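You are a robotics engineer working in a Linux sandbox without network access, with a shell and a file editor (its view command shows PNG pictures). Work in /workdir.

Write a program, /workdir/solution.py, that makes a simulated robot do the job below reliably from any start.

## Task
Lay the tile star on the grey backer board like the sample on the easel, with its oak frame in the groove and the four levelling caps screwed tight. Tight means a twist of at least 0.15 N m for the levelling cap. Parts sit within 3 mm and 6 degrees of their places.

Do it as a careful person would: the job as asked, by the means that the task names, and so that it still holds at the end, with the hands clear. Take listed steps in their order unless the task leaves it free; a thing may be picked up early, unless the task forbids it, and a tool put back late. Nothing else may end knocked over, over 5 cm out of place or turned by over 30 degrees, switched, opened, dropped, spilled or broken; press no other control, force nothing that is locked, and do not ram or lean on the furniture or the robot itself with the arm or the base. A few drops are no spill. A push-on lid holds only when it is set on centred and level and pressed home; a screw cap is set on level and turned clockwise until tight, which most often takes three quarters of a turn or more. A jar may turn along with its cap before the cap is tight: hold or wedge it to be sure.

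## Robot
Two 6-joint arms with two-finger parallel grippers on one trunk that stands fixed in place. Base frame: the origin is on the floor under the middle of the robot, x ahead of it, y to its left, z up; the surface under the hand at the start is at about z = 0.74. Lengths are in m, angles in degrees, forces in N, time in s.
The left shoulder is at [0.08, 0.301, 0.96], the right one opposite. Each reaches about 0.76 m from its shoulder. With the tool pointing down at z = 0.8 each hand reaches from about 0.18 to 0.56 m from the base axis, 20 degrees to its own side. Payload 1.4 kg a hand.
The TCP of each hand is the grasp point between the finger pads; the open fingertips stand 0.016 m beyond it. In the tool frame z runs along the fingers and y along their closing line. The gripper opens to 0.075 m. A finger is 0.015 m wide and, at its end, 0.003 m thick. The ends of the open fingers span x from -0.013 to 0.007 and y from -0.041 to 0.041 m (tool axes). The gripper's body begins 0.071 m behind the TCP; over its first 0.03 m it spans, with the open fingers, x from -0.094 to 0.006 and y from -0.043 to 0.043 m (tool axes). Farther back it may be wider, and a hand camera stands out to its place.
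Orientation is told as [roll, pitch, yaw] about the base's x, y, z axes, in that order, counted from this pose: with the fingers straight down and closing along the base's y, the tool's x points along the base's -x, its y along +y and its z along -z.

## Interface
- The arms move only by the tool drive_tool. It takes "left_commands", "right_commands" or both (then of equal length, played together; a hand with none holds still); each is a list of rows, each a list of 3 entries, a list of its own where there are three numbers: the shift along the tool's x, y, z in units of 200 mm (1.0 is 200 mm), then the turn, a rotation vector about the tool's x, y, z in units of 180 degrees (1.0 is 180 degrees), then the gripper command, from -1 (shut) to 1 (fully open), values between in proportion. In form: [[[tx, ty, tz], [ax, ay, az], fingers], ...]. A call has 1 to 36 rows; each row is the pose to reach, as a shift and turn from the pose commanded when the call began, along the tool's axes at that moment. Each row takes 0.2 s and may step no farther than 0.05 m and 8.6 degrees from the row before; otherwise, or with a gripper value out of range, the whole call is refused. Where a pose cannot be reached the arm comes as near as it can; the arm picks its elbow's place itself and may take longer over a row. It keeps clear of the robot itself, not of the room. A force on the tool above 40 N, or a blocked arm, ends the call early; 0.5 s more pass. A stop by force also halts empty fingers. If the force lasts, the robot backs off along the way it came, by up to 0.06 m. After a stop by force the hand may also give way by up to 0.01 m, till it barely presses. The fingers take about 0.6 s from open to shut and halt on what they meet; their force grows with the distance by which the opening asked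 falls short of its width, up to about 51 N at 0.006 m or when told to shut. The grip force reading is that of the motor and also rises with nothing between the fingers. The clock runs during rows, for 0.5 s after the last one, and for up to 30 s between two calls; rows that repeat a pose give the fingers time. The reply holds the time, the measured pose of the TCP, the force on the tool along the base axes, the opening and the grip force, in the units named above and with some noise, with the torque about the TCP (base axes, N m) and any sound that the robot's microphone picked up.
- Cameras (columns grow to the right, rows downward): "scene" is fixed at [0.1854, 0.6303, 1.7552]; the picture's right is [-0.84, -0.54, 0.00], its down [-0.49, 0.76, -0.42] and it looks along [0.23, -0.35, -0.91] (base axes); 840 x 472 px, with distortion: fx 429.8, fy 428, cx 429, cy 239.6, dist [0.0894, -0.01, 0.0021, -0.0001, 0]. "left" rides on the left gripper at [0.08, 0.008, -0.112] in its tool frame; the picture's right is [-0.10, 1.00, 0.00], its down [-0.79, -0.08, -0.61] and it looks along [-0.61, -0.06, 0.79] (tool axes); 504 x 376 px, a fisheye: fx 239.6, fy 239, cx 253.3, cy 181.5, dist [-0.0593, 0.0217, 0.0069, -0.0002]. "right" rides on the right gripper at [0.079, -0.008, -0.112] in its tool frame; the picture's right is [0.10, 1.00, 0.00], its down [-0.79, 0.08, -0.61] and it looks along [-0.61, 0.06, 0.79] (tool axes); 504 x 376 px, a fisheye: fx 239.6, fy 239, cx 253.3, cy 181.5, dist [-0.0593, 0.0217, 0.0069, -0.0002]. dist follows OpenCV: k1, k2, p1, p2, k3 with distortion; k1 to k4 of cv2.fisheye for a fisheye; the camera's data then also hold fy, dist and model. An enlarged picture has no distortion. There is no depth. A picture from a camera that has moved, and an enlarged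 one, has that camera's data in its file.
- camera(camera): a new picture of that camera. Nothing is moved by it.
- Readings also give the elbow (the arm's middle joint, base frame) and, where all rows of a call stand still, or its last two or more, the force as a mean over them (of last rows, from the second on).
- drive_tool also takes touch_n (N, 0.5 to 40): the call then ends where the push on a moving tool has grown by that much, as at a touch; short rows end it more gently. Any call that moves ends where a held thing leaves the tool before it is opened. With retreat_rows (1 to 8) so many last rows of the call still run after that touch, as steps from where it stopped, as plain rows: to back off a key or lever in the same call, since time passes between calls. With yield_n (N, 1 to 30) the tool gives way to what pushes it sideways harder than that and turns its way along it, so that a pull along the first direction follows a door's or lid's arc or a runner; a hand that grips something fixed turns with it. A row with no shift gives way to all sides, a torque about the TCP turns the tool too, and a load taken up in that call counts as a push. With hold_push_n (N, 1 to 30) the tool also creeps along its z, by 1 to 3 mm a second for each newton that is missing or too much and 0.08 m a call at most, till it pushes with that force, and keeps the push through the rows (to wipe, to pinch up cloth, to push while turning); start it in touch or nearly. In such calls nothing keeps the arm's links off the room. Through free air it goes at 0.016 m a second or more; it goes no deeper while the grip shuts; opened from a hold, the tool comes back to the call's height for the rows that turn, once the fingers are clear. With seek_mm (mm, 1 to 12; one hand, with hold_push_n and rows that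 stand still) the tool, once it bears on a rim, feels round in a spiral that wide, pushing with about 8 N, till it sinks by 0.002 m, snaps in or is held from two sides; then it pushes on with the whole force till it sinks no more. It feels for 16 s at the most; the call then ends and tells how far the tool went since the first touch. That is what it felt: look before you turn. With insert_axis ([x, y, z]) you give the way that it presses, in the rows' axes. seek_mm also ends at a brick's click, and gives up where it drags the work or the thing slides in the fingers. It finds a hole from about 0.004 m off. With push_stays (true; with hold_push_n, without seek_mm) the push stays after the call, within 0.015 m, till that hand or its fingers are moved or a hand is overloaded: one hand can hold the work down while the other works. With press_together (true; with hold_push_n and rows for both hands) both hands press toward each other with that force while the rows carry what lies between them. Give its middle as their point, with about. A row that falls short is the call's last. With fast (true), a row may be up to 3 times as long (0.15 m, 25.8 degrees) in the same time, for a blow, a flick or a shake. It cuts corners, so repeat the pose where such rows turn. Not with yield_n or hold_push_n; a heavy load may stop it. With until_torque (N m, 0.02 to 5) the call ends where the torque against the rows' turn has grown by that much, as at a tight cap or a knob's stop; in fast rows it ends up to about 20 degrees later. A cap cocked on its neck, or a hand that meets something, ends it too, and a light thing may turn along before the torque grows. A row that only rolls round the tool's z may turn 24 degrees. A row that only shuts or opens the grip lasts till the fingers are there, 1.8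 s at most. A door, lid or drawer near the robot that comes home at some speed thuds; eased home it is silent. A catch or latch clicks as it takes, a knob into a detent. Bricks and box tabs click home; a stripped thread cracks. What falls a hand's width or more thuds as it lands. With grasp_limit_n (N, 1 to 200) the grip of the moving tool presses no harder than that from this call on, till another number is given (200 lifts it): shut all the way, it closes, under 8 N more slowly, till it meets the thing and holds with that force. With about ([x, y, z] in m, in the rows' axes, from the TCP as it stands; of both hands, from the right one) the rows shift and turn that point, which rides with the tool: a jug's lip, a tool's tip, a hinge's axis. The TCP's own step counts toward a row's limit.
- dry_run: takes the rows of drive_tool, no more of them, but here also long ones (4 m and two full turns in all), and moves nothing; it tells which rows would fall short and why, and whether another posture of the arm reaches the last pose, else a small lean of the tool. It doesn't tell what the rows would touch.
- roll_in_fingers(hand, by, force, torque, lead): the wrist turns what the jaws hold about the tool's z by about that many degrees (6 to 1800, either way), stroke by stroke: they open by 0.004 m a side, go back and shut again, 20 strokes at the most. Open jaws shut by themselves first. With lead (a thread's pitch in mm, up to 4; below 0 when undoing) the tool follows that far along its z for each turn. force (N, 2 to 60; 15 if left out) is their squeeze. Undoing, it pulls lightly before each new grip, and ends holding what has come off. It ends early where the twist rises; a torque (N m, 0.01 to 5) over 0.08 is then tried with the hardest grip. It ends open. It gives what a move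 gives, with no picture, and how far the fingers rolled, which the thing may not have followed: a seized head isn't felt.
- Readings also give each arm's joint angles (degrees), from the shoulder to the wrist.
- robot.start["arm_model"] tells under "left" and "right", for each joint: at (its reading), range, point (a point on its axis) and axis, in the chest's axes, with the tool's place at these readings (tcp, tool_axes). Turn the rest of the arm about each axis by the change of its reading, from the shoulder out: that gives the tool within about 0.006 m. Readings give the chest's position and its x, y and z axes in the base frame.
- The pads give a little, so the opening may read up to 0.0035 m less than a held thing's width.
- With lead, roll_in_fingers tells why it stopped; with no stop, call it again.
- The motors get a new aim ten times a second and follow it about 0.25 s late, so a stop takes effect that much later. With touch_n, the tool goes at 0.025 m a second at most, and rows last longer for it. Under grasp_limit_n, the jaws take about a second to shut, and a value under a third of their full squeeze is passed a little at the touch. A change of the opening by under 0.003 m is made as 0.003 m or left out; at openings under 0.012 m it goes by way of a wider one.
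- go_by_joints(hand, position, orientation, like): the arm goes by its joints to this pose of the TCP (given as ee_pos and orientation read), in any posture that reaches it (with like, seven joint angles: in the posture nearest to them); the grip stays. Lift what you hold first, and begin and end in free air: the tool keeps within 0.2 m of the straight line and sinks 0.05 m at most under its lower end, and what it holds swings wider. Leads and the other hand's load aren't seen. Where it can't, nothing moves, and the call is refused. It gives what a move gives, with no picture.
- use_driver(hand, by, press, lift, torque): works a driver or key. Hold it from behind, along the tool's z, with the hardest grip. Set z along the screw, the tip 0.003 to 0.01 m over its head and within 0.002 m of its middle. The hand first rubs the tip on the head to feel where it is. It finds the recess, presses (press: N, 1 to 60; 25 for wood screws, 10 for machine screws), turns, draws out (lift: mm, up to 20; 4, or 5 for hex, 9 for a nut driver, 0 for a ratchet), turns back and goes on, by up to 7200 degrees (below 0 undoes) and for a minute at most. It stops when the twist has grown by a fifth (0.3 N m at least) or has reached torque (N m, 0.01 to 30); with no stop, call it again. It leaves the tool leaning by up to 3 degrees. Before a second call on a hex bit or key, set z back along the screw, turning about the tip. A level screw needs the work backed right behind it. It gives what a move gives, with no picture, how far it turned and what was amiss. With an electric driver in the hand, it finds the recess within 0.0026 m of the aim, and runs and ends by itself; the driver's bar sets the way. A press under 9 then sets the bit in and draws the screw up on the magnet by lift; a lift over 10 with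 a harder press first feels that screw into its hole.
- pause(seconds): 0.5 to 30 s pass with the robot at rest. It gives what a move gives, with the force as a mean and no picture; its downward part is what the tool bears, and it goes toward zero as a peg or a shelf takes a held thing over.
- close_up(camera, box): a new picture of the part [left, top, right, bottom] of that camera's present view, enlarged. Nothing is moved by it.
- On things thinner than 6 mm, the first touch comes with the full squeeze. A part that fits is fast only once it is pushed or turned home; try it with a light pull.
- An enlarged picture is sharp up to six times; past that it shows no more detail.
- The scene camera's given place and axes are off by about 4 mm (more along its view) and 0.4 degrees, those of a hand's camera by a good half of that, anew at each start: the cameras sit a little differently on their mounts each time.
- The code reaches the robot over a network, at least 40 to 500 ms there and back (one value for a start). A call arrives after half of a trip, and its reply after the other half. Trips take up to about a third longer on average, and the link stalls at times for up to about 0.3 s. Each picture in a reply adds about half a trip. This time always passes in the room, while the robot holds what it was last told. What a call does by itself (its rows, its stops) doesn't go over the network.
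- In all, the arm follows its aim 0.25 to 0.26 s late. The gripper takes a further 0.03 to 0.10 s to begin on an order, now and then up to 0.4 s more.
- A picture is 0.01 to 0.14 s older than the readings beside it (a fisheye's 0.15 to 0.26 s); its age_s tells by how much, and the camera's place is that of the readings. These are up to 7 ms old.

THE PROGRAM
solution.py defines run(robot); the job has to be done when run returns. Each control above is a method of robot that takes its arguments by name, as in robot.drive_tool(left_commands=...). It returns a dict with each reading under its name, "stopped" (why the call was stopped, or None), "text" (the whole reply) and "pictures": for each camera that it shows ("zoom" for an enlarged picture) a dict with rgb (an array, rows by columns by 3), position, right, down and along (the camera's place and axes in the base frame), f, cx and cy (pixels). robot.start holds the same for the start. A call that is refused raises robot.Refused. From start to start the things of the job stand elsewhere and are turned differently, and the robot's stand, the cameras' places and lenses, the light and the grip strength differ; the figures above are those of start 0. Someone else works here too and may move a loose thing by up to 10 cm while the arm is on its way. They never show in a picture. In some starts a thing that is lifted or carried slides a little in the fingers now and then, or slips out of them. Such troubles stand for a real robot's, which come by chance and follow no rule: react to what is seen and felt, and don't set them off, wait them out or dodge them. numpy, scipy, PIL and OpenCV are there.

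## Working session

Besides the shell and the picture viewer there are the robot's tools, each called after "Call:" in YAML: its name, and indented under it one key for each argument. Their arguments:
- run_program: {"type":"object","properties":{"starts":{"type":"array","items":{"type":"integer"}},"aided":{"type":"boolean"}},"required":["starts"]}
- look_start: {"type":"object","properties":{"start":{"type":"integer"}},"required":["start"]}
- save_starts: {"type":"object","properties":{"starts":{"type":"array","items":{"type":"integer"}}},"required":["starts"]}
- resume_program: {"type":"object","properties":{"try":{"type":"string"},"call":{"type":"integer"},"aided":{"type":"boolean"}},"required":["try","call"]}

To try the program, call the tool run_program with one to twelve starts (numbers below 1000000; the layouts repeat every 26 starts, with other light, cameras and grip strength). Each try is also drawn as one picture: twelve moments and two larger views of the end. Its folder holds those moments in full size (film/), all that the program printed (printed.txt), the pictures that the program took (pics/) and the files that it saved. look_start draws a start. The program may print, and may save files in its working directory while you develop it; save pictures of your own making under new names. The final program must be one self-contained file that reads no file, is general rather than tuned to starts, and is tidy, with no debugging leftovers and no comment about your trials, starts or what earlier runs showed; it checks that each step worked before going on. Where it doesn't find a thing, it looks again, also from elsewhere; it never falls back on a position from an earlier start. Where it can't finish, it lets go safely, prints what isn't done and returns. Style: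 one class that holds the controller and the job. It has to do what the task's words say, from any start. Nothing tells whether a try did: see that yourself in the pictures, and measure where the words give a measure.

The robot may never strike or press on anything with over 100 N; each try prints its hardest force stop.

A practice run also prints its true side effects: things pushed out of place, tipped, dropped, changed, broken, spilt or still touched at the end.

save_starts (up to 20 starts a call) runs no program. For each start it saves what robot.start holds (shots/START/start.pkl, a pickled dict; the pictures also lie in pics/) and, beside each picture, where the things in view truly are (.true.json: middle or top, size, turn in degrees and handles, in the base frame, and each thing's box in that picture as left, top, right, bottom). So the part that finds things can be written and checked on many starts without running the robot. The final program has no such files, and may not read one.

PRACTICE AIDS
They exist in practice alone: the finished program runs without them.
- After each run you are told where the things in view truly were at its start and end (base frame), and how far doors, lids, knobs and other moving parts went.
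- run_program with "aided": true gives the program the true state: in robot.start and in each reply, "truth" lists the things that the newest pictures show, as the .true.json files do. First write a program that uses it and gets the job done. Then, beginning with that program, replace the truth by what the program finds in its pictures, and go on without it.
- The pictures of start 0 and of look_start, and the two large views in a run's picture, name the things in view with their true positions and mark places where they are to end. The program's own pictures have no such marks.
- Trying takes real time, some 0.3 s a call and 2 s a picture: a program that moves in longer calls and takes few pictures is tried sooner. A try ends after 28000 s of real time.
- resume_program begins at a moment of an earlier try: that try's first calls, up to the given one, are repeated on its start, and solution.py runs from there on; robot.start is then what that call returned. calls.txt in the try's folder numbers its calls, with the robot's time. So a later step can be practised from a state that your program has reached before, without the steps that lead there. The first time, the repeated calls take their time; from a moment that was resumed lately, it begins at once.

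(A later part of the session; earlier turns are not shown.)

```bash
cd /workdir && cat src/c_see.py
```

```text
    # ---- Readings and calibration ----

    @staticmethod
    def tool_reading(reply, hand):
        turn = Rotation.from_euler("xyz", reply[hand + "_orientation"], degrees=True).as_matrix()
        return pose(turn @ DOWN, reply[hand + "_ee_pos"])

    @staticmethod
    def camera_reading(picture):
        axes = np.array([picture["right"], picture["down"], picture["along"]]).T
        return pose(Rotation.from_matrix(axes).as_matrix(), picture["position"])

    def joint_errors(self, hand, q, play):
        """How far the joints truly lie from their readings q."""
        error = self.arms[hand].error
        result = error[OFFSET] + error[SAG] * gravity_torques(*arm_chain(hand, q))
        result[0] -= error[PLAY] * play
        return result

    def true_chain(self, hand, q, play):
        points, axes, tool = arm_chain(hand, q + self.joint_errors(hand, q, play))
        base = self.arms[hand].error[BASE]
        return points + base, axes, shift(*base) @ tool

    def true_tool(self, hand):
        arm = self.arms[hand]
        return self.true_chain(hand, arm.q, arm.play)[2]

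    def true_mount(self, hand):
        arm = self.arms[hand]
        return from_twist(arm.error[MOUNT]) @ arm.mount

    def camera_of(self, view):
        return self.true_chain(view.hand, view.q, view.play)[2] @ self.true_mount(view.hand)

    def add_sighting(self, view, found, part=None):
        """Keep a fit of the board, or of a part on the table, for calibration."""
        information = found.information + np.diag(np.r_[[3.0] * 3, [0.05] * 3] ** -2)
        noise = np.linalg.inv(information) + np.diag(np.r_[[0.08 * DEG] * 3, [0.4 * MM] * 3] ** 2)
        self.sightings.append(SimpleNamespace(
            hand=view.hand, q=view.q, play=view.play, part=part, seen=inverse(self.camera_of(view)) @ found.pose,
            whiten=np.linalg.cholesky(np.linalg.inv(noise * (4 if part else 1))).T,
            load=gravity_torques(*arm_chain(view.hand, view.q))))

    def calibrate(self, rounds=3):
        """Fit both arms' errors, the board's pose and the parts' places to all sightings."""
        arms = list(self.arms.values())
        count = len(ERROR_USUAL)
        first = 2 * count
        for _ in range(rounds):
            firmness = np.r_[np.concatenate([arm.spread for arm in arms]),
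                             np.tile([0.05, 0.05, 0.03], 1 + len(self.parts))] ** -2
            normal, pull = np.diag(firmness), np.zeros(len(firmness))
            pull[:first] = np.concatenate([arm.error - arm.usual for arm in arms])
            pull *= firmness
            for sighting in self.sightings:
                points, axes, tool = self.true_chain(sighting.hand, sighting.q, sighting.play)
                seen = tool @ self.true_mount(sighting.hand) @ sighting.seen
                axes, points = np.r_[axes, tool[:3, :3].T], np.r_[points, [tool[:3, 3]] * 3]
                turns = np.c_[axes, np.cross(axes, seen[:3, 3] - points)]
                slides = np.c_[np.zeros((3, 3)), tool[:3, :3].T]
                effect = np.r_[turns, slides, turns[:6] * sighting.load[:, None], -sighting.play * turns[:1],
                               np.eye(6)[3:], -np.eye(6)[[3, 4, 2]]]
                effect = sighting.whiten @ np.c_[effect[:, :3] @ seen[:3, :3], effect[:, 3:] @ seen[:3, :3]].T
                due = sighting.part.pose if sighting.part else self.board
                miss = sighting.whiten @ to_twist(inverse(due) @ seen)
                sighting.miss = np.sqrt(np.mean(miss**2))
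                weight = 1 / (1 + (sighting.miss / 2) ** 2)
                number = sighting.part.number + 1 if sighting.part else 0
                unknowns = np.r_[count * list(SIDE).index(sighting.hand) + np.arange(count),
                                 first + 3 * number + np.arange(3)]
                normal[np.ix_(unknowns, unknowns)] += weight * effect.T @ effect
                pull[unknowns] += weight * effect.T @ miss
            step = -np.linalg.solve(normal, pull)
            for k, arm in enumerate(arms):
                arm.error += step[k * count:(k + 1) * count]
            moves = step[first:].reshape(-1, 3)
            self.board = flat(self.board[:2, 3] + moves[0, :2], TABLE + BED_HEIGHT, yaw_of(self.board) + moves[0, 2])
            for part, move in zip(self.parts, moves[1:]):
                part.pose = flat(part.pose[:2, 3] + move[:2], TABLE, yaw_of(part.pose) + move[2])

    # ---- Pictures ----

    def look(self, hand, box=WIDE_VIEW, margin=11):
        """Take an undistorted picture with a hand's camera, and mask the gripper in it."""
        picture = self.robot.close_up(camera=hand, box=box)["pictures"]["zoom"]
        arm = self.arms[hand]
        self.note_joints(hand, arm_joints(hand, self.camera_reading(picture) @ inverse(arm.mount))[0])
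        rgb = cv2.GaussianBlur(picture["rgb"].astype(np.float32), (0, 0), 0.7)
        view = SimpleNamespace(hand=hand, rgb=rgb * (100 / max(np.median(rgb[:len(rgb) * 2 // 3]), 30)),
                               f=picture["f"], centre=np.array([picture["cx"], picture["cy"]]),
                               q=arm.q, play=arm.play, free=np.ones(rgb.shape[:2], np.uint8))
        body = np.array(list(product((-0.094, 0.008), (-0.046, 0.046), (-0.06, -0.08))))
        for hull in [*finger_hulls(arm.opening), body]:
            corners = self.project(view, apply(inverse(self.true_mount(hand)), hull))
            cv2.fillConvexPoly(view.free, cv2.convexHull(np.clip(corners, -9000, 9000).astype(np.int32)), 0)
        view.free = cv2.erode(view.free, np.ones((margin, margin), np.uint8), borderValue=0)
        return view

    def note_joints(self, hand, q):
        """Take in new joint readings, and follow the play in the base joint."""
        arm = self.arms[hand]
        arm.play = float(np.clip(arm.play + (q[0] - arm.q[0]) / max(arm.error[PLAY], 0.02 * DEG), -1, 1))
        arm.q = q

    @staticmethod
    def project(view, points):
        """Pixels of points given in the camera's frame."""
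        return points[..., :2] / np.maximum(points[..., 2:], 0.004) * view.f + view.centre

    def in_sight(self, view, points, blocks=()):
        """Which points of the room show in a view."""
        camera = self.camera_of(view)
        local = apply(inverse(camera), points)
        column, row = np.clip(self.project(view, local), 0, np.array(view.free.shape[::-1]) - 1).astype(int).T
        return (view.free[row, column] > 0) & (local[:, 2] > 0.03) & ~hidden(points, camera[:3, 3], blocks)

    def fit(self, view, edges, guess, spread, blocks=(), reach=4 * MM):
        """Lay a thing's edges on those of the picture, starting from a guess of its pose.

        The spread says how far each turn and shift may be off, and reach how far to seek each edge.
        The score is near 1 where all edges in sight were found.
        """
        camera = self.camera_of(view)
        eye = apply(inverse(guess), camera[:3, 3]) - edges[:, 0]
        facing = np.einsum("nfk,nk->nf", edges[:, 2:], unit(eye)).max(1) > 0.1
        shown = facing & self.in_sight(view, apply(guess, edges[:, 0]), blocks)
        result = SimpleNamespace(pose=guess, score=0.0, share=shown.sum() / max(facing.sum(), 1),
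                                 information=np.zeros((6, 6)))
        if shown.sum() < 10:
            return result
        points, tangents = edges[shown, 0], edges[shown, 1]
        firmness = np.diag(np.asarray(spread, float) ** -2)
        twist = np.zeros(6)
        width = max(reach * view.f / np.median(np.linalg.norm(eye[shown], axis=1)) / 2, 1.0)
        for width in (width, max(width / 2, 1.0), max(width / 5, 0.8)):
            frame = inverse(camera) @ guess @ from_twist(twist)
            local = apply(frame, points)
            pixels = self.project(view, local)
            along = unit(self.project(view, apply(frame, points + tangents * MM)) - pixels)
            across = along[:, ::-1] * [1, -1]
            offsets, strength = self.edge_peaks(view, pixels, along, across, 2.5 * width + 1)
            slope = np.c_[across, -(across * local[:, :2]).sum(1) / local[:, 2]] * view.f / local[:, 2:]
            slope = slope @ frame[:3, :3]
            effect = np.c_[np.cross(points, slope), slope]
            step = np.zeros(6)
            for blur in np.geomspace(width, max(width / 2.5, 0.6), 8):
                belief = strength**2 * np.exp(-0.5 * ((offsets - (effect @ step)[:, None]) / blur) ** 2)
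                total = belief.sum(1) + 1e-9
                weight = total / (total + 0.08) / (0.6 + 0.5 * blur) ** 2
                information = effect.T * weight @ effect
                due = (belief * offsets).sum(1) / total
                step = np.linalg.solve(information + firmness, effect.T @ (weight * due) - firmness @ twist)
            twist = to_twist(from_twist(twist) @ from_twist(step))
        result.pose, result.information = guess @ from_twist(twist), information
        result.score = (strength * np.exp(-0.5 * (offsets - (effect @ step)[:, None]) ** 2)).max(1).mean()
        return result

    def refine(self, view, edges, guess, spread, blocks=(), reaches=(4 * MM, 1.5 * MM)):
        """Fit again and again, seeking the edges ever nearer."""
        for reach in reaches:
            found = self.fit(view, edges, guess, spread, blocks, reach)
            guess = found.pose
        return found

    @staticmethod
    def edge_peaks(view, pixels, along, across, reach):
        """The places and strengths (0 to 1) of the picture's edges on short lines across the given pixels."""
        steps = np.arange(-np.ceil(reach) - 1, np.ceil(reach) + 1.1, 0.5)
        lines = pixels[:, None] + across[:, None] * steps[:, None]
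        colours = sum(cv2.remap(view.rgb, (lines + along[:, None] * k).astype(np.float32), None, cv2.INTER_LINEAR,
                                borderMode=cv2.BORDER_REPLICATE) for k in range(-3, 4)) / 7
        change = np.linalg.norm(colours[:, 2:] - colours[:, :-2], axis=2)
        before, here, after = change[:, :-2], change[:, 1:-1], change[:, 2:]
        peak = (here > before) & (here >= after)
        offsets = steps[2:-2] + 0.25 * (after - before) / np.maximum(2 * here - before - after, 1e-6) * peak
        return offsets, peak * here**2 / (here**2 + 5.0**2)

    def plan_view(self, view, plane, half, cell=2 * MM, blocks=()):
        """The picture as if taken square on a plane: its colours, where they hold, and each cell's place."""
        steps, camera = np.arange(-half, half, cell), self.camera_of(view)
        places = apply(plane, np.dstack([*np.meshgrid(steps, steps), np.zeros((len(steps),) * 2)]))
        local = apply(inverse(camera), places)
        pixels = self.project(view, local).astype(np.float32)
        valid = (cv2.remap(view.free, pixels, None, cv2.INTER_NEAREST) > 0) & (local[..., 2] > 0.03)
        valid &= np.linalg.norm(local, axis=2) < 0.6
        valid[valid] = ~hidden(places[valid], camera[:3, 3], blocks)
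        return SimpleNamespace(rgb=cv2.remap(view.rgb, pixels, None, cv2.INTER_LINEAR), valid=valid,
                               places=places, cell=cell, axes=plane[:3, :3])

    def table_view(self, view, height, blocks):
        """A plan view of all that a camera shows at a height above the table."""
        ahead = apply(self.true_chain(view.hand, view.q, view.play)[2], [0, 0, 0.24])
        return self.plan_view(view, flat(ahead, TABLE + height, 0.0), 0.32, blocks=blocks)

    @staticmethod
    def peaks(scores, apart, floor, count):
        """The cells of the highest peaks of a map."""
        size = 2 * int(apart) + 1
        tops = cv2.dilate(scores.astype(np.float32), np.ones((size, size), np.uint8))
        rows, columns = np.nonzero((scores.astype(np.float32) >= tops) & (scores > floor))
        cells = []
        for k in np.argsort(-scores[rows, columns]):
            if len(cells) < count and all(np.hypot(rows[k] - r, columns[k] - c) > apart for r, c in cells):
                cells.append((rows[k], columns[k]))
        return cells

    def match(self, plan, valid, layers, probes, floor, count):
        """The best poses on a plan. For each yaw, probes lists (layer, point): where each layer should be high."""
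        margin = int(max(np.abs(point).max() for _, points in probes for _, point in points) / plan.cell) + 2
        layers = [np.pad((layer * valid).astype(np.float32), margin) for layer in layers]
        size, valid = len(valid), np.pad(valid.astype(np.float32), margin)
        scores = []
        for _, points in probes:
            total, seen = np.zeros((2, size, size), np.float32)
            for layer, point in points:
                column, row = np.round(point[:2] / plan.cell).astype(int) + margin
                total += layers[layer][row:row + size, column:column + size]
                seen += valid[row:row + size, column:column + size]
            scores.append(total / np.maximum(seen, 0.8 * len(points)))
        best, turn = np.max(scores, 0), np.argmax(scores, 0)
        return [pose(plan.axes @ rz(probes[turn[cell]][0]), plan.places[cell])
                for cell in self.peaks(best, 0.016 / plan.cell, floor, count)]

    def match_squares(self, plan, edges, floor, count, blur=1.0):
        """Likely poses, on the plan's level, of an outline that looks the same after a quarter turn."""
        rgb = cv2.GaussianBlur(plan.rgb, (0, 0), 0.7)
        dx, dy = (cv2.Sobel(rgb, -1, *order) / 8 for order in ((1, 0), (0, 1)))
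        valid = cv2.erode(plan.valid.astype(np.uint8), np.ones((3, 3), np.uint8))
        changes = [np.linalg.norm(dx * np.sin(a) - dy * np.cos(a), axis=2) for a in np.arange(18) * 10 * DEG]
        changes = [np.maximum(changes[k] - 1.5 * changes[k - 9], 0) for k in range(18)]
        layers = [cv2.GaussianBlur(change / (change + 4) * valid, (0, 0), blur) for change in changes]
        probes = [(yaw, [(round(np.arctan2(tangent[1], tangent[0]) / (10 * DEG)) % 18, point)
                         for point, tangent in edges[:, :2] @ rz(yaw).T]) for yaw in np.arange(-45, 45, 5) * DEG]
        return self.match(plan, valid, layers, probes, floor, count)

    def spot_board(self, view):
        """Seek the board in a view whose camera may be some degrees off. Gives the best fit."""
        ahead = apply(self.camera_of(view), [0, 0, 0.2])
        spread = [3 * DEG] * 3 + [20 * MM] * 3
        fits = [SimpleNamespace(score=0.0, share=0.0)]
        for rise in (-0.02, -0.007, 0.007, 0.02):
            plan = self.plan_view(view, flat(ahead, TABLE + BED_HEIGHT + rise, 0.0), 0.3, 3 * MM)
            for guess in self.match_squares(plan, EDGES["board"][::2], 0.05, 2, blur=1.3):
                fits.append(self.refine(view, EDGES["board"], guess, spread, reaches=(12 * MM, 5 * MM)))
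        return max(fits, key=lambda found: found.score * min(found.share, 0.6))

    def fit_fingers(self, view):
        """Pin the camera's place on its mount by the fingertips in its picture."""
        arm = self.arms[view.hand]
< truncated lines 252-315 >
...lt=(0.0, None, None))

    def blobs(self, plan, marked, count):
        """The middles of the largest patches of marked cells."""
        density = cv2.GaussianBlur((marked & plan.valid).astype(np.float32), (0, 0), 4)
        return [plan.places[cell] for cell in self.peaks(density, 10, 0.3, count)]

    def match_tiles(self, plan, count):
        """The kinds and poses of the tiles whose tops seem to lie in a plan."""
        squares = self.match_squares(plan, outline(rectangle(28, 28, 0), 8 * MM), 0.25, count)
        readings = [self.read_tile(plan, square) for square in squares]
        return [(kind, frame @ shift(z=-SIZE[kind][2])) for clear, kind, frame in readings if clear > 1.0]

    def match_strips(self, plans, count):
        """The likely poses of bars that are oak in all the plans, on the first one's level."""
        valid = np.all([plan.valid for plan in plans], 0)
        warmth = np.array([np.log((plan.rgb[..., 0] + 4) / (plan.rgb[..., 1] + 4)) for plan in plans])
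        oak = np.clip((warmth.min(0) - np.median(warmth[0][plans[0].valid]) - 0.05) / 0.08, 0, 1)
        oak *= np.min([self.redness(plan.rgb) for plan in plans], 0) < 0.15
        oak = cv2.GaussianBlur(oak.astype(np.float32), (0, 0), 1.2)
        probes = [(yaw, [(0, rz(yaw)[:, 0] * along * MM) for along in range(-90, 91, 9)]
                   + [(1, rz(yaw) @ point * MM) for point in product((-102, 102), (-1, 1), (0,))]
                   + [(1, rz(yaw) @ point * MM) for point in product((-60, 0, 60), (-14, 14), (0,))])
                  for yaw in np.arange(0, 180, 3) * DEG]
        return self.match(plans[0], valid, [oak, 1 - oak], probes, 0.62, count)

    def spot_parts(self, view):
        """All parts that a view shows standing on the table."""
        fixed = self.easel_blocks() + [self.board_block()]
        low, middle, top = (self.table_view(view, height * MM, fixed) for height in (3, 10, 21))
        if low.valid.sum() < 200:
            return []
        red = (np.minimum(self.redness(low.rgb), self.redness(top.rgb)) > 0.15) & top.valid
        guesses = self.match_tiles(middle, 12) + [("cap", shift(*place)) for place in self.blobs(low, red, 5)]
        guesses += [("strip", guess) for guess in self.match_strips([low, top], 6)]
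        guesses = [(kind, flat(guess[:2, 3], TABLE, yaw_of(guess))) for kind, guess in guesses]
        parts = []
        for kind, guess in guesses:
            others = [part_block(*other) for other in guesses if not self.same_place(kind, guess, other[1])]
            found = self.fit(view, EDGES[kind], guess, [1 * DEG, 1 * DEG, 4 * DEG, 5 * MM, 5 * MM, 2 * MM],
                             fixed + others)
            if found.score > GOOD_FIT[kind] and found.share > 0.55:
                distance = np.linalg.norm((self.camera_of(view) - guess)[:3, 3])
                found.kind, found.quality = kind, found.score**2 * found.share / distance
                parts.append(found)
        parts.sort(key=lambda part: -part.quality)
        return [part for k, part in enumerate(parts)
                if not any(self.same_place(other.kind, other.pose, part.pose) for other in parts[:k])]

    def stray_guesses(self, view, kind):
        """Poses from which to fit a part that may lie on anything, and tilted or on its side."""
        plan, eye = self.table_view(view, 0.02, self.easel_blocks()), self.camera_of(view)[:3, 3]

        def raised(place, height):
            return eye + (place - eye) * (TABLE + height * MM - eye[2]) / (place[2] - eye[2])

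        def tilts(*angles):
            return [np.eye(3)] + [rz(yaw * DEG) @ ry(angle * DEG) @ rz(-yaw * DEG)
                                  for angle, yaw in product(angles, range(0, 360, 45))]

        if plan.valid.sum() < 200:
            return []
        if kind in TILES:
            cool = plan.rgb[..., 1:].max(2) - plan.rgb[..., 0] > 0.06 * (plan.rgb.sum(2) + 30)
            planes = [pose(turn, raised(place, height)) for place in self.blobs(plan, cool, 12)
                      for height, turn in [(10, np.eye(3)), *product([27], tilts(16, 32))]]
            return [guess for plane in planes for seen, guess in self.match_tiles(self.plan_view(view, plane, 0.07), 1)
                    if seen == kind]
        if kind == "cap":
            middles = [pose(turn, raised(place, height)) for place in self.blobs(plan, self.redness(plan.rgb) > 0.15, 6)
                       for height, turn in product((12, 26, 40), [rx(np.pi), *tilts(20, 103)])]
        else:
            middles = [pose(bar[:3, :3] @ ry(pitch * DEG) @ rx(roll * DEG), raised(bar[:3, 3], height))
                       for bar in self.match_strips([plan], 8)
                       for (height, pitch), roll in product([(9, 0), *product((20, 34), (-7, 0, 7))], (0, 90))]
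        return [middle @ shift(z=-SIZE[kind][2] / 2) for middle in middles]

    def spot_stray(self, view, kind):
        """The best fit of a part that is not on the list, however it lies, or None."""
        blocks, best = self.obstacles(), None
        solids = blocks + [part_block(part.kind, part.pose) for part in self.parts]

        def possible(frame, depth):
            lowest = apply(frame, PART_POINTS[kind])[:, 2].min() - TABLE
            return -depth < lowest < 0.05 and gaps(middle_of(kind, frame)[None], solids)[0] > 8 * MM - depth

        for guess in self.stray_guesses(view, kind):
            if possible(guess, 12 * MM):
                found = self.refine(view, EDGES[kind], guess, [6 * DEG] * 3 + [6 * MM] * 3, blocks,
                                    (7 * MM, 3 * MM, 1.5 * MM))
                found.quality = found.score * min(found.share, 0.8) ** 0.3
                if found.share > 0.45 and possible(found.pose, 5 * MM) and not (best and best.quality > found.quality):
                    best = found
        return best if best and best.score > GOOD_FIT[kind] else None

    @staticmethod
    def same_place(kind, frame, other):
        """Whether another pose lies within a part's footprint."""
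        return np.all(np.abs((inverse(frame) @ other)[:2, 3]) < SIZE[kind][:2] / 2 + 4 * MM)

    @staticmethod
    def turned_like(kind, frame, other):
        """Of the poses in which a part looks the same, the one that is turned most like another."""
        turn = (yaw_of(other) - yaw_of(frame) + np.pi) % (2 * np.pi) - np.pi
        return {"cap": turn, "strip": np.pi * (abs(turn) > np.pi / 2)}.get(kind, 0.0)

    def loose(self, kind=None):
        return [part for part in self.parts if not part.placed and kind in (None, part.kind)]

    def enlist(self, kind, frame):
        self.parts.append(SimpleNamespace(kind=kind, pose=frame, number=len(self.parts), placed=False, cleared=0))
        return self.parts[-1]

    def list_part(self, found):
        """The entry in the list for a part that was seen on the table. It is made where the part is new."""
        def apart(part):
            offset = (inverse(part.pose) @ found.pose)[:2, 3]
            return np.linalg.norm(offset * [0.4 if part.kind == "strip" else 1, 1])

        part = min(self.loose(found.kind), key=apart, default=None)
        if part is None or apart(part) > 0.028:
            part = self.enlist(found.kind, flat(found.pose[:2, 3], TABLE, yaw_of(found.pose)))
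        return part

    def survey_view(self, view):
        """Enter what a view shows of the table into the list of parts and into the calibration."""
        board = self.fit(view, EDGES["board"], self.board, [1 * DEG] * 3 + [5 * MM] * 3, reach=6 * MM)
        if board.score > 0.75 and board.share > 0.5:
            self.add_sighting(view, board)
        for found in self.spot_parts(view):
            if np.abs((inverse(self.board) @ found.pose)[:2, 3]).max() < 0.125:
                continue
            part = self.list_part(found)
            turn = pose(rz(self.turned_like(part.kind, found.pose, part.pose)))
            spread = np.kron(np.eye(2), turn[:3, :3])
            found.pose, found.information = found.pose @ turn, spread.T @ found.information @ spread
            if part.kind == "cap":
                found.information[2], found.information[:, 2] = 0, 0
            self.add_sighting(view, found, part)
        self.calibrate()

    def sight_blocks(self, hand, *ignored):
        """What may hide an edge from a hand's camera."""
        held = self.arms[hand].held
        blocks = self.obstacles(held and held.part, *ignored)
        return blocks + [part_block(held.part.kind, self.true_tool(hand) @ held.pose)] if held else blocks

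    def seek(self, view, edges, guess, spread, blocks, enough):
        """Fit a thing, also where it stands, or the camera does, up to a centimetre from where it is thought."""
        found = self.refine(view, edges, guess, spread, blocks)
        if found.score < enough:
            fits = [self.refine(view, edges, shift(*np.array(offset) * MM) @ guess, spread, blocks)
                    for offset in product((-5, 0, 5), (-5, 0, 5), (-3, 3))]
            found = max([found, *fits], key=lambda fit: fit.score * min(fit.share / (found.share + 1e-9), 1))
        return self.refine(view, edges, found.pose, spread, blocks, (1.5 * MM,))

    def refit(self, view, part, guess=None):
        """Fit a part that is about where it is listed. One that stands on the table or is laid stays level."""
        level = part.placed or part.pose[2, 3] == TABLE
        tilt, rise = (0.3 * DEG, 0.7 * MM) if level else (2 * DEG, 2 * MM)
        found = self.seek(view, EDGES[part.kind], part.pose if guess is None else guess,
                          [tilt, tilt, 3 * DEG, 4 * MM, 4 * MM, rise], self.sight_blocks(view.hand, part),
                          GOOD_FIT[part.kind] + 0.1)
        if level:
            found.pose = flat(found.pose[:2, 3], found.pose[2, 3], yaw_of(found.pose))
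        found.good = found.score > GOOD_FIT[part.kind]
        return found

    def pattern_differs(self, view, kind, frame):
        """Whether a view clearly shows a tile of another kind or turn than this one."""
        if kind not in TILES:
            return False
        top = frame @ shift(z=SIZE[kind][2])
        clear, seen_kind, seen = self.read_tile(self.plan_view(view, top, 0.035, 1 * MM), top)
        return clear > 1.5 and (seen_kind != kind or (inverse(top) @ seen)[0, 0] < 0.5)

    def missing(self):
        """The kinds of which a part is not on the list."""
        return [kind for kind in SLOT if sum(part.kind == kind for part in self.parts) < 4]

    def take_stock(self, view):
        """Strike from the list the loose parts that a view shows to be gone, and add those that are missing."""
        for part in self.loose():
            if np.linalg.norm((self.camera_of(view) - part.pose)[:3, 3]) < 0.4:
                found = self.refit(view, part)
                if found.share > 0.6 and not found.good:
                    self.forget(part)
        for kind in self.missing() * 2:
            found = kind in self.missing() and self.spot_stray(view, kind)
            if found:
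                self.robot.say('FOUND', kind, round(found.score, 2), round(found.share, 2), tw(settled(kind, found.pose)))
                self.enlist(kind, settled(kind, found.pose))
        self.widen_extent()

    def widen_extent(self):
        """The tabletop is known to reach as far as things have stood on it."""
        points = [apply(inverse(self.board) @ part.pose, PART_POINTS[part.kind])[:, :2] for part in self.parts]
        points = np.concatenate([self.extent] + [each + rim for each in points for rim in (-8 * MM, 8 * MM)])
        self.extent = np.array([points.min(0), points.max(0)])

    def forget(self, part):
        self.parts = [other for other in self.parts if other is not part]

    def fit_held(self, view):
        """Measure how the held part sits in the fingers: as it was taken, unless it has clearly slid.

        A picture says little about how deep a strip sits, so that is only tried in steps.
        """
        held = self.arms[view.hand].held
        kind, tool = held.part.kind, self.true_tool(view.hand)
        pads = shift(*apply(inverse(held.taken), [0, 0, 0.01]))
        edges, taken = moved_edges(inverse(pads), EDGES[kind]), tool @ held.taken @ pads
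        closing = np.abs(held.taken[1, :3])
        firm = np.r_[[1 * DEG] * 3, (1.5 - 0.5 * closing) * MM]
        loose = np.r_[(1 + 4 * closing) * DEG, (4 - 3 * closing) * MM]
        if kind == "cap":
            firm[5] = 0.6 * MM
        if kind == "strip":
            firm, loose[5] = np.array([0.5 * DEG, 0.3 * DEG, 0.5 * DEG, 2 * MM, 1 * MM, 0.2 * MM]), 0.05 * MM
        found = stayed = self.fit(view, edges, taken, firm, reach=2.5 * MM)
        for drop, swing in product((0, 5 * MM), (0, 8 * DEG, -8 * DEG)):
            guess = shift(z=-drop) @ tool @ turned(ry(swing), np.array([0, 0, 0.01])) @ held.taken @ pads
            slid = self.refine(view, edges, guess, loose)
            slid.score -= 0.1 + 10 * drop
            little = np.linalg.norm(to_twist(inverse(taken) @ slid.pose)[:3]) < 13 * DEG
            if little and slid.score > found.score and slid.share > 0.7 * stayed.share:
                found = slid
        self.robot.say('held', round(stayed.score, 2), round(found.score, 2), tw(inverse(taken) @ found.pose))
        good = found.score > GOOD_FIT[kind] - (0.1 if found is stayed else 0.2)
        if good:
            held.pose = inverse(tool) @ found.pose @ inverse(pads)
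            held.taken = held.taken if found is stayed else held.pose
        return good

    def fit_laid(self, view, board, slot):
        """Fit a laid part, given the board's pose in this view. Also tells how far it lies from its place."""
        due = board @ inverse(self.board) @ slot.part.pose
        found = self.refit(view, slot.part, due)
        off = inverse(due) @ found.pose
        corners = np.zeros((1, 3)) if slot.kind == "cap" else FOOTPRINT[slot.kind]
        found.miss = np.linalg.norm(apply(off, corners) - corners, axis=1).max()
        found.pose = slot.part.pose @ off
        found.there = found.score > GOOD_FIT[slot.kind] - (0.2 if slot.kind in TILES else 0.0)
        found.in_place = found.there and found.miss < (7.5 if slot.kind in TILES else 4.5) * MM
        return found

    def fit_board(self, view):
        """The board's pose as this view shows it. Once they are framed, the tiles count as part of it."""
        edges = [EDGES["board"]]
        if all(self.filled("strip", quarter) for quarter in range(4)):
            edges += [moved_edges(slot.frame, EDGES[slot.kind][::2])
                      for slot in self.slots if slot.part and slot.kind in TILES]
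        found = self.seek(view, np.concatenate(edges), self.board, [0.25 * DEG] * 3 + [2 * MM] * 3,
                          self.sight_blocks(view.hand), 0.75)
        self.robot.say('board', round(found.score, 2), round(found.share, 2), tw(inverse(self.board) @ found.pose))
        return found.pose if found.score > 0.6 else self.board
```

```bash
cd /workdir && sed -n 248,318p src/c_see.py; cat src/d_move.py
```

```text
    def fit_fingers(self, view):
        """Pin the camera's place on its mount by the fingertips in its picture."""
        arm = self.arms[view.hand]
        view.free[:] = 1
        view.free = cv2.erode(view.free, np.ones((11, 11), np.uint8), borderValue=0)
        tool = self.true_chain(view.hand, view.q, view.play)[2]
        fits = [self.fit(view, EDGES["fingers"], tool @ shift(x), [0.05 * DEG] * 3 + [3 * MM] * 3, reach=2.5 * MM)
                for x in (0, -2 * MM, 2 * MM)]
        found = max(fits, key=lambda fit: fit.score)
        if found.score > 0.7:
            arm.error[MOUNT] = to_twist(inverse(found.pose) @ tool @ from_twist(arm.error[MOUNT]))
            arm.usual[MOUNT][3:], arm.spread[MOUNT][3:] = arm.error[MOUNT][3:], 0.3 * MM
            self.calibrate()
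        return found.score > 0.7

    @staticmethod
    def redness(rgb):
        red, green, blue = np.moveaxis(rgb, -1, 0)
        return (red - 2 * green + blue) / (red + green + blue + 30)

    def spot_easel(self, view):
        """Seek the sample behind the board, by its cluster of red caps. Gives the best fit."""
        camera = self.camera_of(view)
        red = cv2.GaussianBlur(((self.redness(view.rgb) > 0.22) & (view.free > 0)).astype(np.float32), (0, 0), 20)
        fits = [SimpleNamespace(score=0.0)]
        for (row, column), behind in product(self.peaks(red, 30, 0.02, 3), np.arange(0.24, 0.42, 0.03)):
            ray = camera[:3, :3] @ np.r_[([column, row] - view.centre) / view.f, 1]
            caps = camera[:3, 3] + ray * (self.board[0, 3] + behind - camera[0, 3]) / max(ray[0], 0.1)
            if abs(caps[2] - TABLE - SAMPLE_HEIGHT) > 0.06:
                continue
            for yaw in (-10 * DEG, 0, 10 * DEG):
                guess = pose(rz(yaw) @ ry(-SAMPLE_TILT), caps) @ shift(z=-0.025)
                fits.append(self.refine(view, EDGES["sample"], guess, [0.1, 0.05, 0.1, 0.02, 0.02, 0.02],
                                        reaches=(15 * MM, 6 * MM)))
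        return max(fits, key=lambda found: found.score)

    def easel_blocks(self):
        if self.easel is None:
            return [block(self.board, (0.17, -0.17, -0.02), (0.45, 0.17, 0.3))]
        foot = pose(rz(yaw_of(self.easel)), [*self.easel[:2, 3], TABLE])
        return [block(self.easel, (-0.129, -0.131, -0.05), (0.129, 0.131, 0.023)),
                block(self.easel, (-0.05, -0.05, 0), (0.05, 0.05, 0.033)),
                block(foot, (-0.087, -0.142, 0), (0.12, 0.142, 0.03)),
                block(foot, (-0.055, -0.12, 0), (0.11, 0.12, 0.06))]

    def board_block(self):
        return block(self.board, (-0.125, -0.125, -BED_HEIGHT), (0.125, 0.125, 0))

    @staticmethod
    def read_tile(plan, guess):
        """Tell a tile's kind and turn from its pattern. Gives the kind, the pose and how clear the pattern is."""
        x, y = np.meshgrid(*[np.arange(-24, 25, 3.0)] * 2)
        inside = {"blue": (28 - x - 2 * np.abs(y)) / 2.24, "green": (x + y) / 1.41}
        readings = []
        for (kind, depth), quarter in product(inside.items(), range(4)):
            frame = guess @ pose(rz(quarter * np.pi / 2))
            cells = (apply(frame, np.dstack([x, y, 0 * x]) * MM) - plan.places[0, 0]) @ plan.axes / plan.cell
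            cells = cells.astype(np.float32)
            colours = np.log(cv2.remap(plan.rgb, cells[..., 0], cells[..., 1], cv2.INTER_LINEAR) + 8)
            valid = cv2.remap(plan.valid.astype(np.uint8), cells[..., 0], cells[..., 1], cv2.INTER_NEAREST) > 0
            tinted, white = colours[(depth > 3) & valid], colours[(depth < -3) & valid]
            if min(len(tinted), len(white)) > 20:
                red, green, blue = tinted.mean(0) - white.mean(0)
                hue = blue - green if kind == "blue" else green - blue
                clear = -red / (tinted[:, 0].std() + white[:, 0].std() + 0.03)
                readings.append((clear if hue > 0 and green > red else 0.0, kind, frame))
        return max(readings, key=lambda reading: reading[0], default=(0.0, None, None))

    def blobs(self, plan, marked, count):
        """The middles of the largest patches of marked cells."""

    # ---- Moving ----

    def take_reply(self, reply):
        for hand, arm in self.arms.items():
            self.note_joints(hand, arm_joints(hand, self.tool_reading(reply, hand))[0])
            arm.opening = reply[hand + "_opening"]
        return reply

    def motor_joints(self, hand, tool):
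        """The joint readings at which the tool truly has this pose, apart from the base joint's play."""
        q = arm_joints(hand, shift(*-self.arms[hand].error[BASE]) @ tool)[0]
        return q - self.joint_errors(hand, q - self.arms[hand].error[OFFSET], 0.0)

    def resync(self, hand):
        """Make the commanded pose, from which all rows count, a known one again."""
        arm = self.arms[hand]
        aim = arm_chain(hand, arm.q)[2]
        angles = Rotation.from_matrix(aim[:3, :3] @ DOWN).as_euler("xyz", degrees=True)
        try:
            reply = self.robot.go_by_joints(hand=hand, position=aim[:3, 3].tolist(), orientation=angles.tolist())
        except self.robot.Refused:
            return
        self.take_reply(reply)
        arm.aim, arm.in_sync = aim, True

    def send(self, hand, aims, grips=None, **options):
        """Play commanded poses as rows. A stop resets the commanded poses of both arms. Gives the last reply."""
        arm = self.arms[hand]
        rows, last = [], arm.aim
        for aim, grip in zip(aims, grips or [arm.grip] * len(aims)):
            step = to_twist(inverse(last) @ aim)
            count = int(max(np.linalg.norm(step[3:]) / 0.048, np.linalg.norm(step[:3]) / (8.3 * DEG))) + 1
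            rows += [(last @ from_twist(step * k / count), grip) for k in range(1, count + 1)]
            last = aim
        for first in range(0, len(rows), 36):
            chunk = rows[first:first + 36]
            twists = [to_twist(inverse(arm.aim) @ aim) for aim, _ in chunk]
            commands = [[(twist[3:] / 0.2).tolist(), (twist[:3] / np.pi).tolist(), float(grip)]
                        for twist, (_, grip) in zip(twists, chunk)]
            reply = self.take_reply(self.robot.drive_tool(**{hand + "_commands": commands}, **options))
            arm.aim, arm.grip = chunk[-1]
            if reply["stopped"] or "out of reach" in reply["text"]:
                for side, each in self.arms.items():
                    each.aim, each.in_sync = arm_chain(side, each.q)[2], False
                break
        if arm.held and arm.opening < 4 * MM:
            self.forget(arm.held.part)
            self.doubts.append((self.true_tool(hand) @ arm.held.pose)[:3, 3])
            arm.held = None
            raise Setback("a part slipped out of the fingers")
        return reply

    def follow(self, hand, path, grips=None, springs=None, **options):
        """Lead the joints along a path, each commanded ahead by as much as friction and play hold it back.

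        With springs, the joints are commanded farther by those angles, so that the tool presses.
        """
        arm = self.arms[hand]
        slack = arm.error[PLAY] * np.eye(6)[0]
        trend = arm.play * np.eye(6)[0]
        last, aims = arm.q - slack * trend, []
        moved, droop = np.zeros((2, 6))
        if arm.held:
            centre = (self.true_chain(hand, path[-1], 0.0)[2] @ arm.held.pose)[:3, 3]
            droop = self.spring(hand, path[-1], centre, UP * WEIGHT[arm.held.part.kind])
        for q, spring in zip(path, springs or [0] * len(path)):
            trend = np.clip(trend + (q - last) / (0.03 * DEG), -1, 1)
            moved = np.clip(moved + (q - last) / (0.3 * FRICTION), -1, 1)
            aims.append(arm_chain(hand, q + slack * trend + FRICTION * moved + droop + spring)[2])
            last = q
        return self.send(hand, aims + aims[-1:], grips and grips + grips[-1:], **options)

    def swing(self, hand, goals, grip=None):
        """Move by the joints through true tool poses, easing in and out."""
        arm = self.arms[hand]
        if not arm.in_sync:
            self.resync(hand)
        path, last = [], arm.q
        for goal in goals:
            q = self.motor_joints(hand, goal)
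            step = to_twist(inverse(arm_chain(hand, last)[2]) @ arm_chain(hand, q)[2])
            count = int(max(np.linalg.norm(step[3:]) / 0.03, np.abs(q - last).max() / (6 * DEG))) + 2
            shares = np.arange(1, count + 1) / count
            path += [last + (q - last) * share for share in shares - np.sin(2 * np.pi * shares) / 9]
            last = q
        return self.follow(hand, path, grip is not None and [grip] * len(path) or None)

    def slide(self, hand, goals, pace=8 * MM, **options):
        """Move on straight lines through true tool poses, by the pace in each row."""
        path, last = [], self.true_tool(hand)
        for goal in goals:
            step = to_twist(inverse(last) @ goal)
            count = int(max(np.linalg.norm(step[3:]), 0.1 * np.linalg.norm(step[:3])) / pace) + 1
            path += [self.motor_joints(hand, last @ from_twist(step * k / count)) for k in range(1, count + 1)]
            last = goal
        return self.follow(hand, path, **options)

    def spring(self, hand, q, point, force, torque=0.0):
        """How far the joints must be commanded past q to exert a force at a point, and a torque about the vertical."""
        points, axes, _ = self.true_chain(hand, q, 0.0)
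        return (np.cross(axes, point - points) @ force + axes[:, 2] * torque) / STIFFNESS

    def bear(self, hand, grip, steps, **options):
        """Lead a point of the hand through steps of (pose, force to exert, rows). The grip is the tool's pose in it."""
        path, springs = [], []
        last, before = self.true_tool(hand) @ inverse(grip), np.zeros(3)
        for goal, force, rows in steps:
            step = to_twist(inverse(last) @ goal)
            for share in np.arange(1, rows + 1) / rows:
                frame = last @ from_twist(step * share)
                path.append(self.motor_joints(hand, frame @ grip))
                springs.append(self.spring(hand, path[-1], frame[:3, 3], before + (force - before) * share))
            last, before = goal, force
        return self.follow(hand, path, springs=springs, **options)

    def relax(self, hand):
        """Command the pose that the arm has got to, so that it stops pressing."""
        return self.send(hand, [arm_chain(hand, self.arms[hand].q)[2]] * 2)

    def set_fingers(self, hand, opening, **options):
        arm = self.arms[hand]
        return self.send(hand, [arm.aim] * 2, [2 * opening / OPEN - 1] * 2, **options)

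    def bearing(self, hand, place):
        """The direction in which an arm reaches for a place."""
        return np.arctan2(place[1] - 0.3 * SIDE[hand], place[0] - 0.06)

    @staticmethod
    def tool_pose(place, yaw, lean=0.0, roll=0.0):
        """A tool that points down, its fingertips leaning ahead along the yaw and rolled about that line."""
        return pose(rz(yaw) @ rx(roll) @ ry(-lean) @ DOWN, place)

    def ease(self, hand, tool):
        """How far a pose stays from the arm's limits, in metres of reach; below zero it is out of reach."""
        q, spare = arm_joints(hand, shift(*-self.arms[hand].error[BASE]) @ tool)
        q = q - self.arms[hand].error[OFFSET]
        return min(spare - 4 * MM, 0.2 * np.minimum(q - JOINT_LOW, JOINT_HIGH - q).min())

    def stance(self, hand, place, distance, spin=0.0, lean=0.0, roll=0.0):
        """A tool pose that points at a place from a distance, leaning more where reach calls for it."""
        for more in np.arange(0, 45, 5) * DEG:
            tool = self.tool_pose(place, self.bearing(hand, place) + spin * SIDE[hand], lean + more,
                                  roll * SIDE[hand]) @ shift(z=-distance)
            if self.ease(hand, tool) > 5 * MM:
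                return tool
        return None

    def polar(self, hand, bearing, radius, z, lean=0.0):
        """A tool pose given from an arm's base, with the bearing counted outward."""
        yaw = bearing * SIDE[hand]
        return self.tool_pose([0.06 + radius * np.cos(yaw), 0.3 * SIDE[hand] + radius * np.sin(yaw), z], yaw, lean)
```

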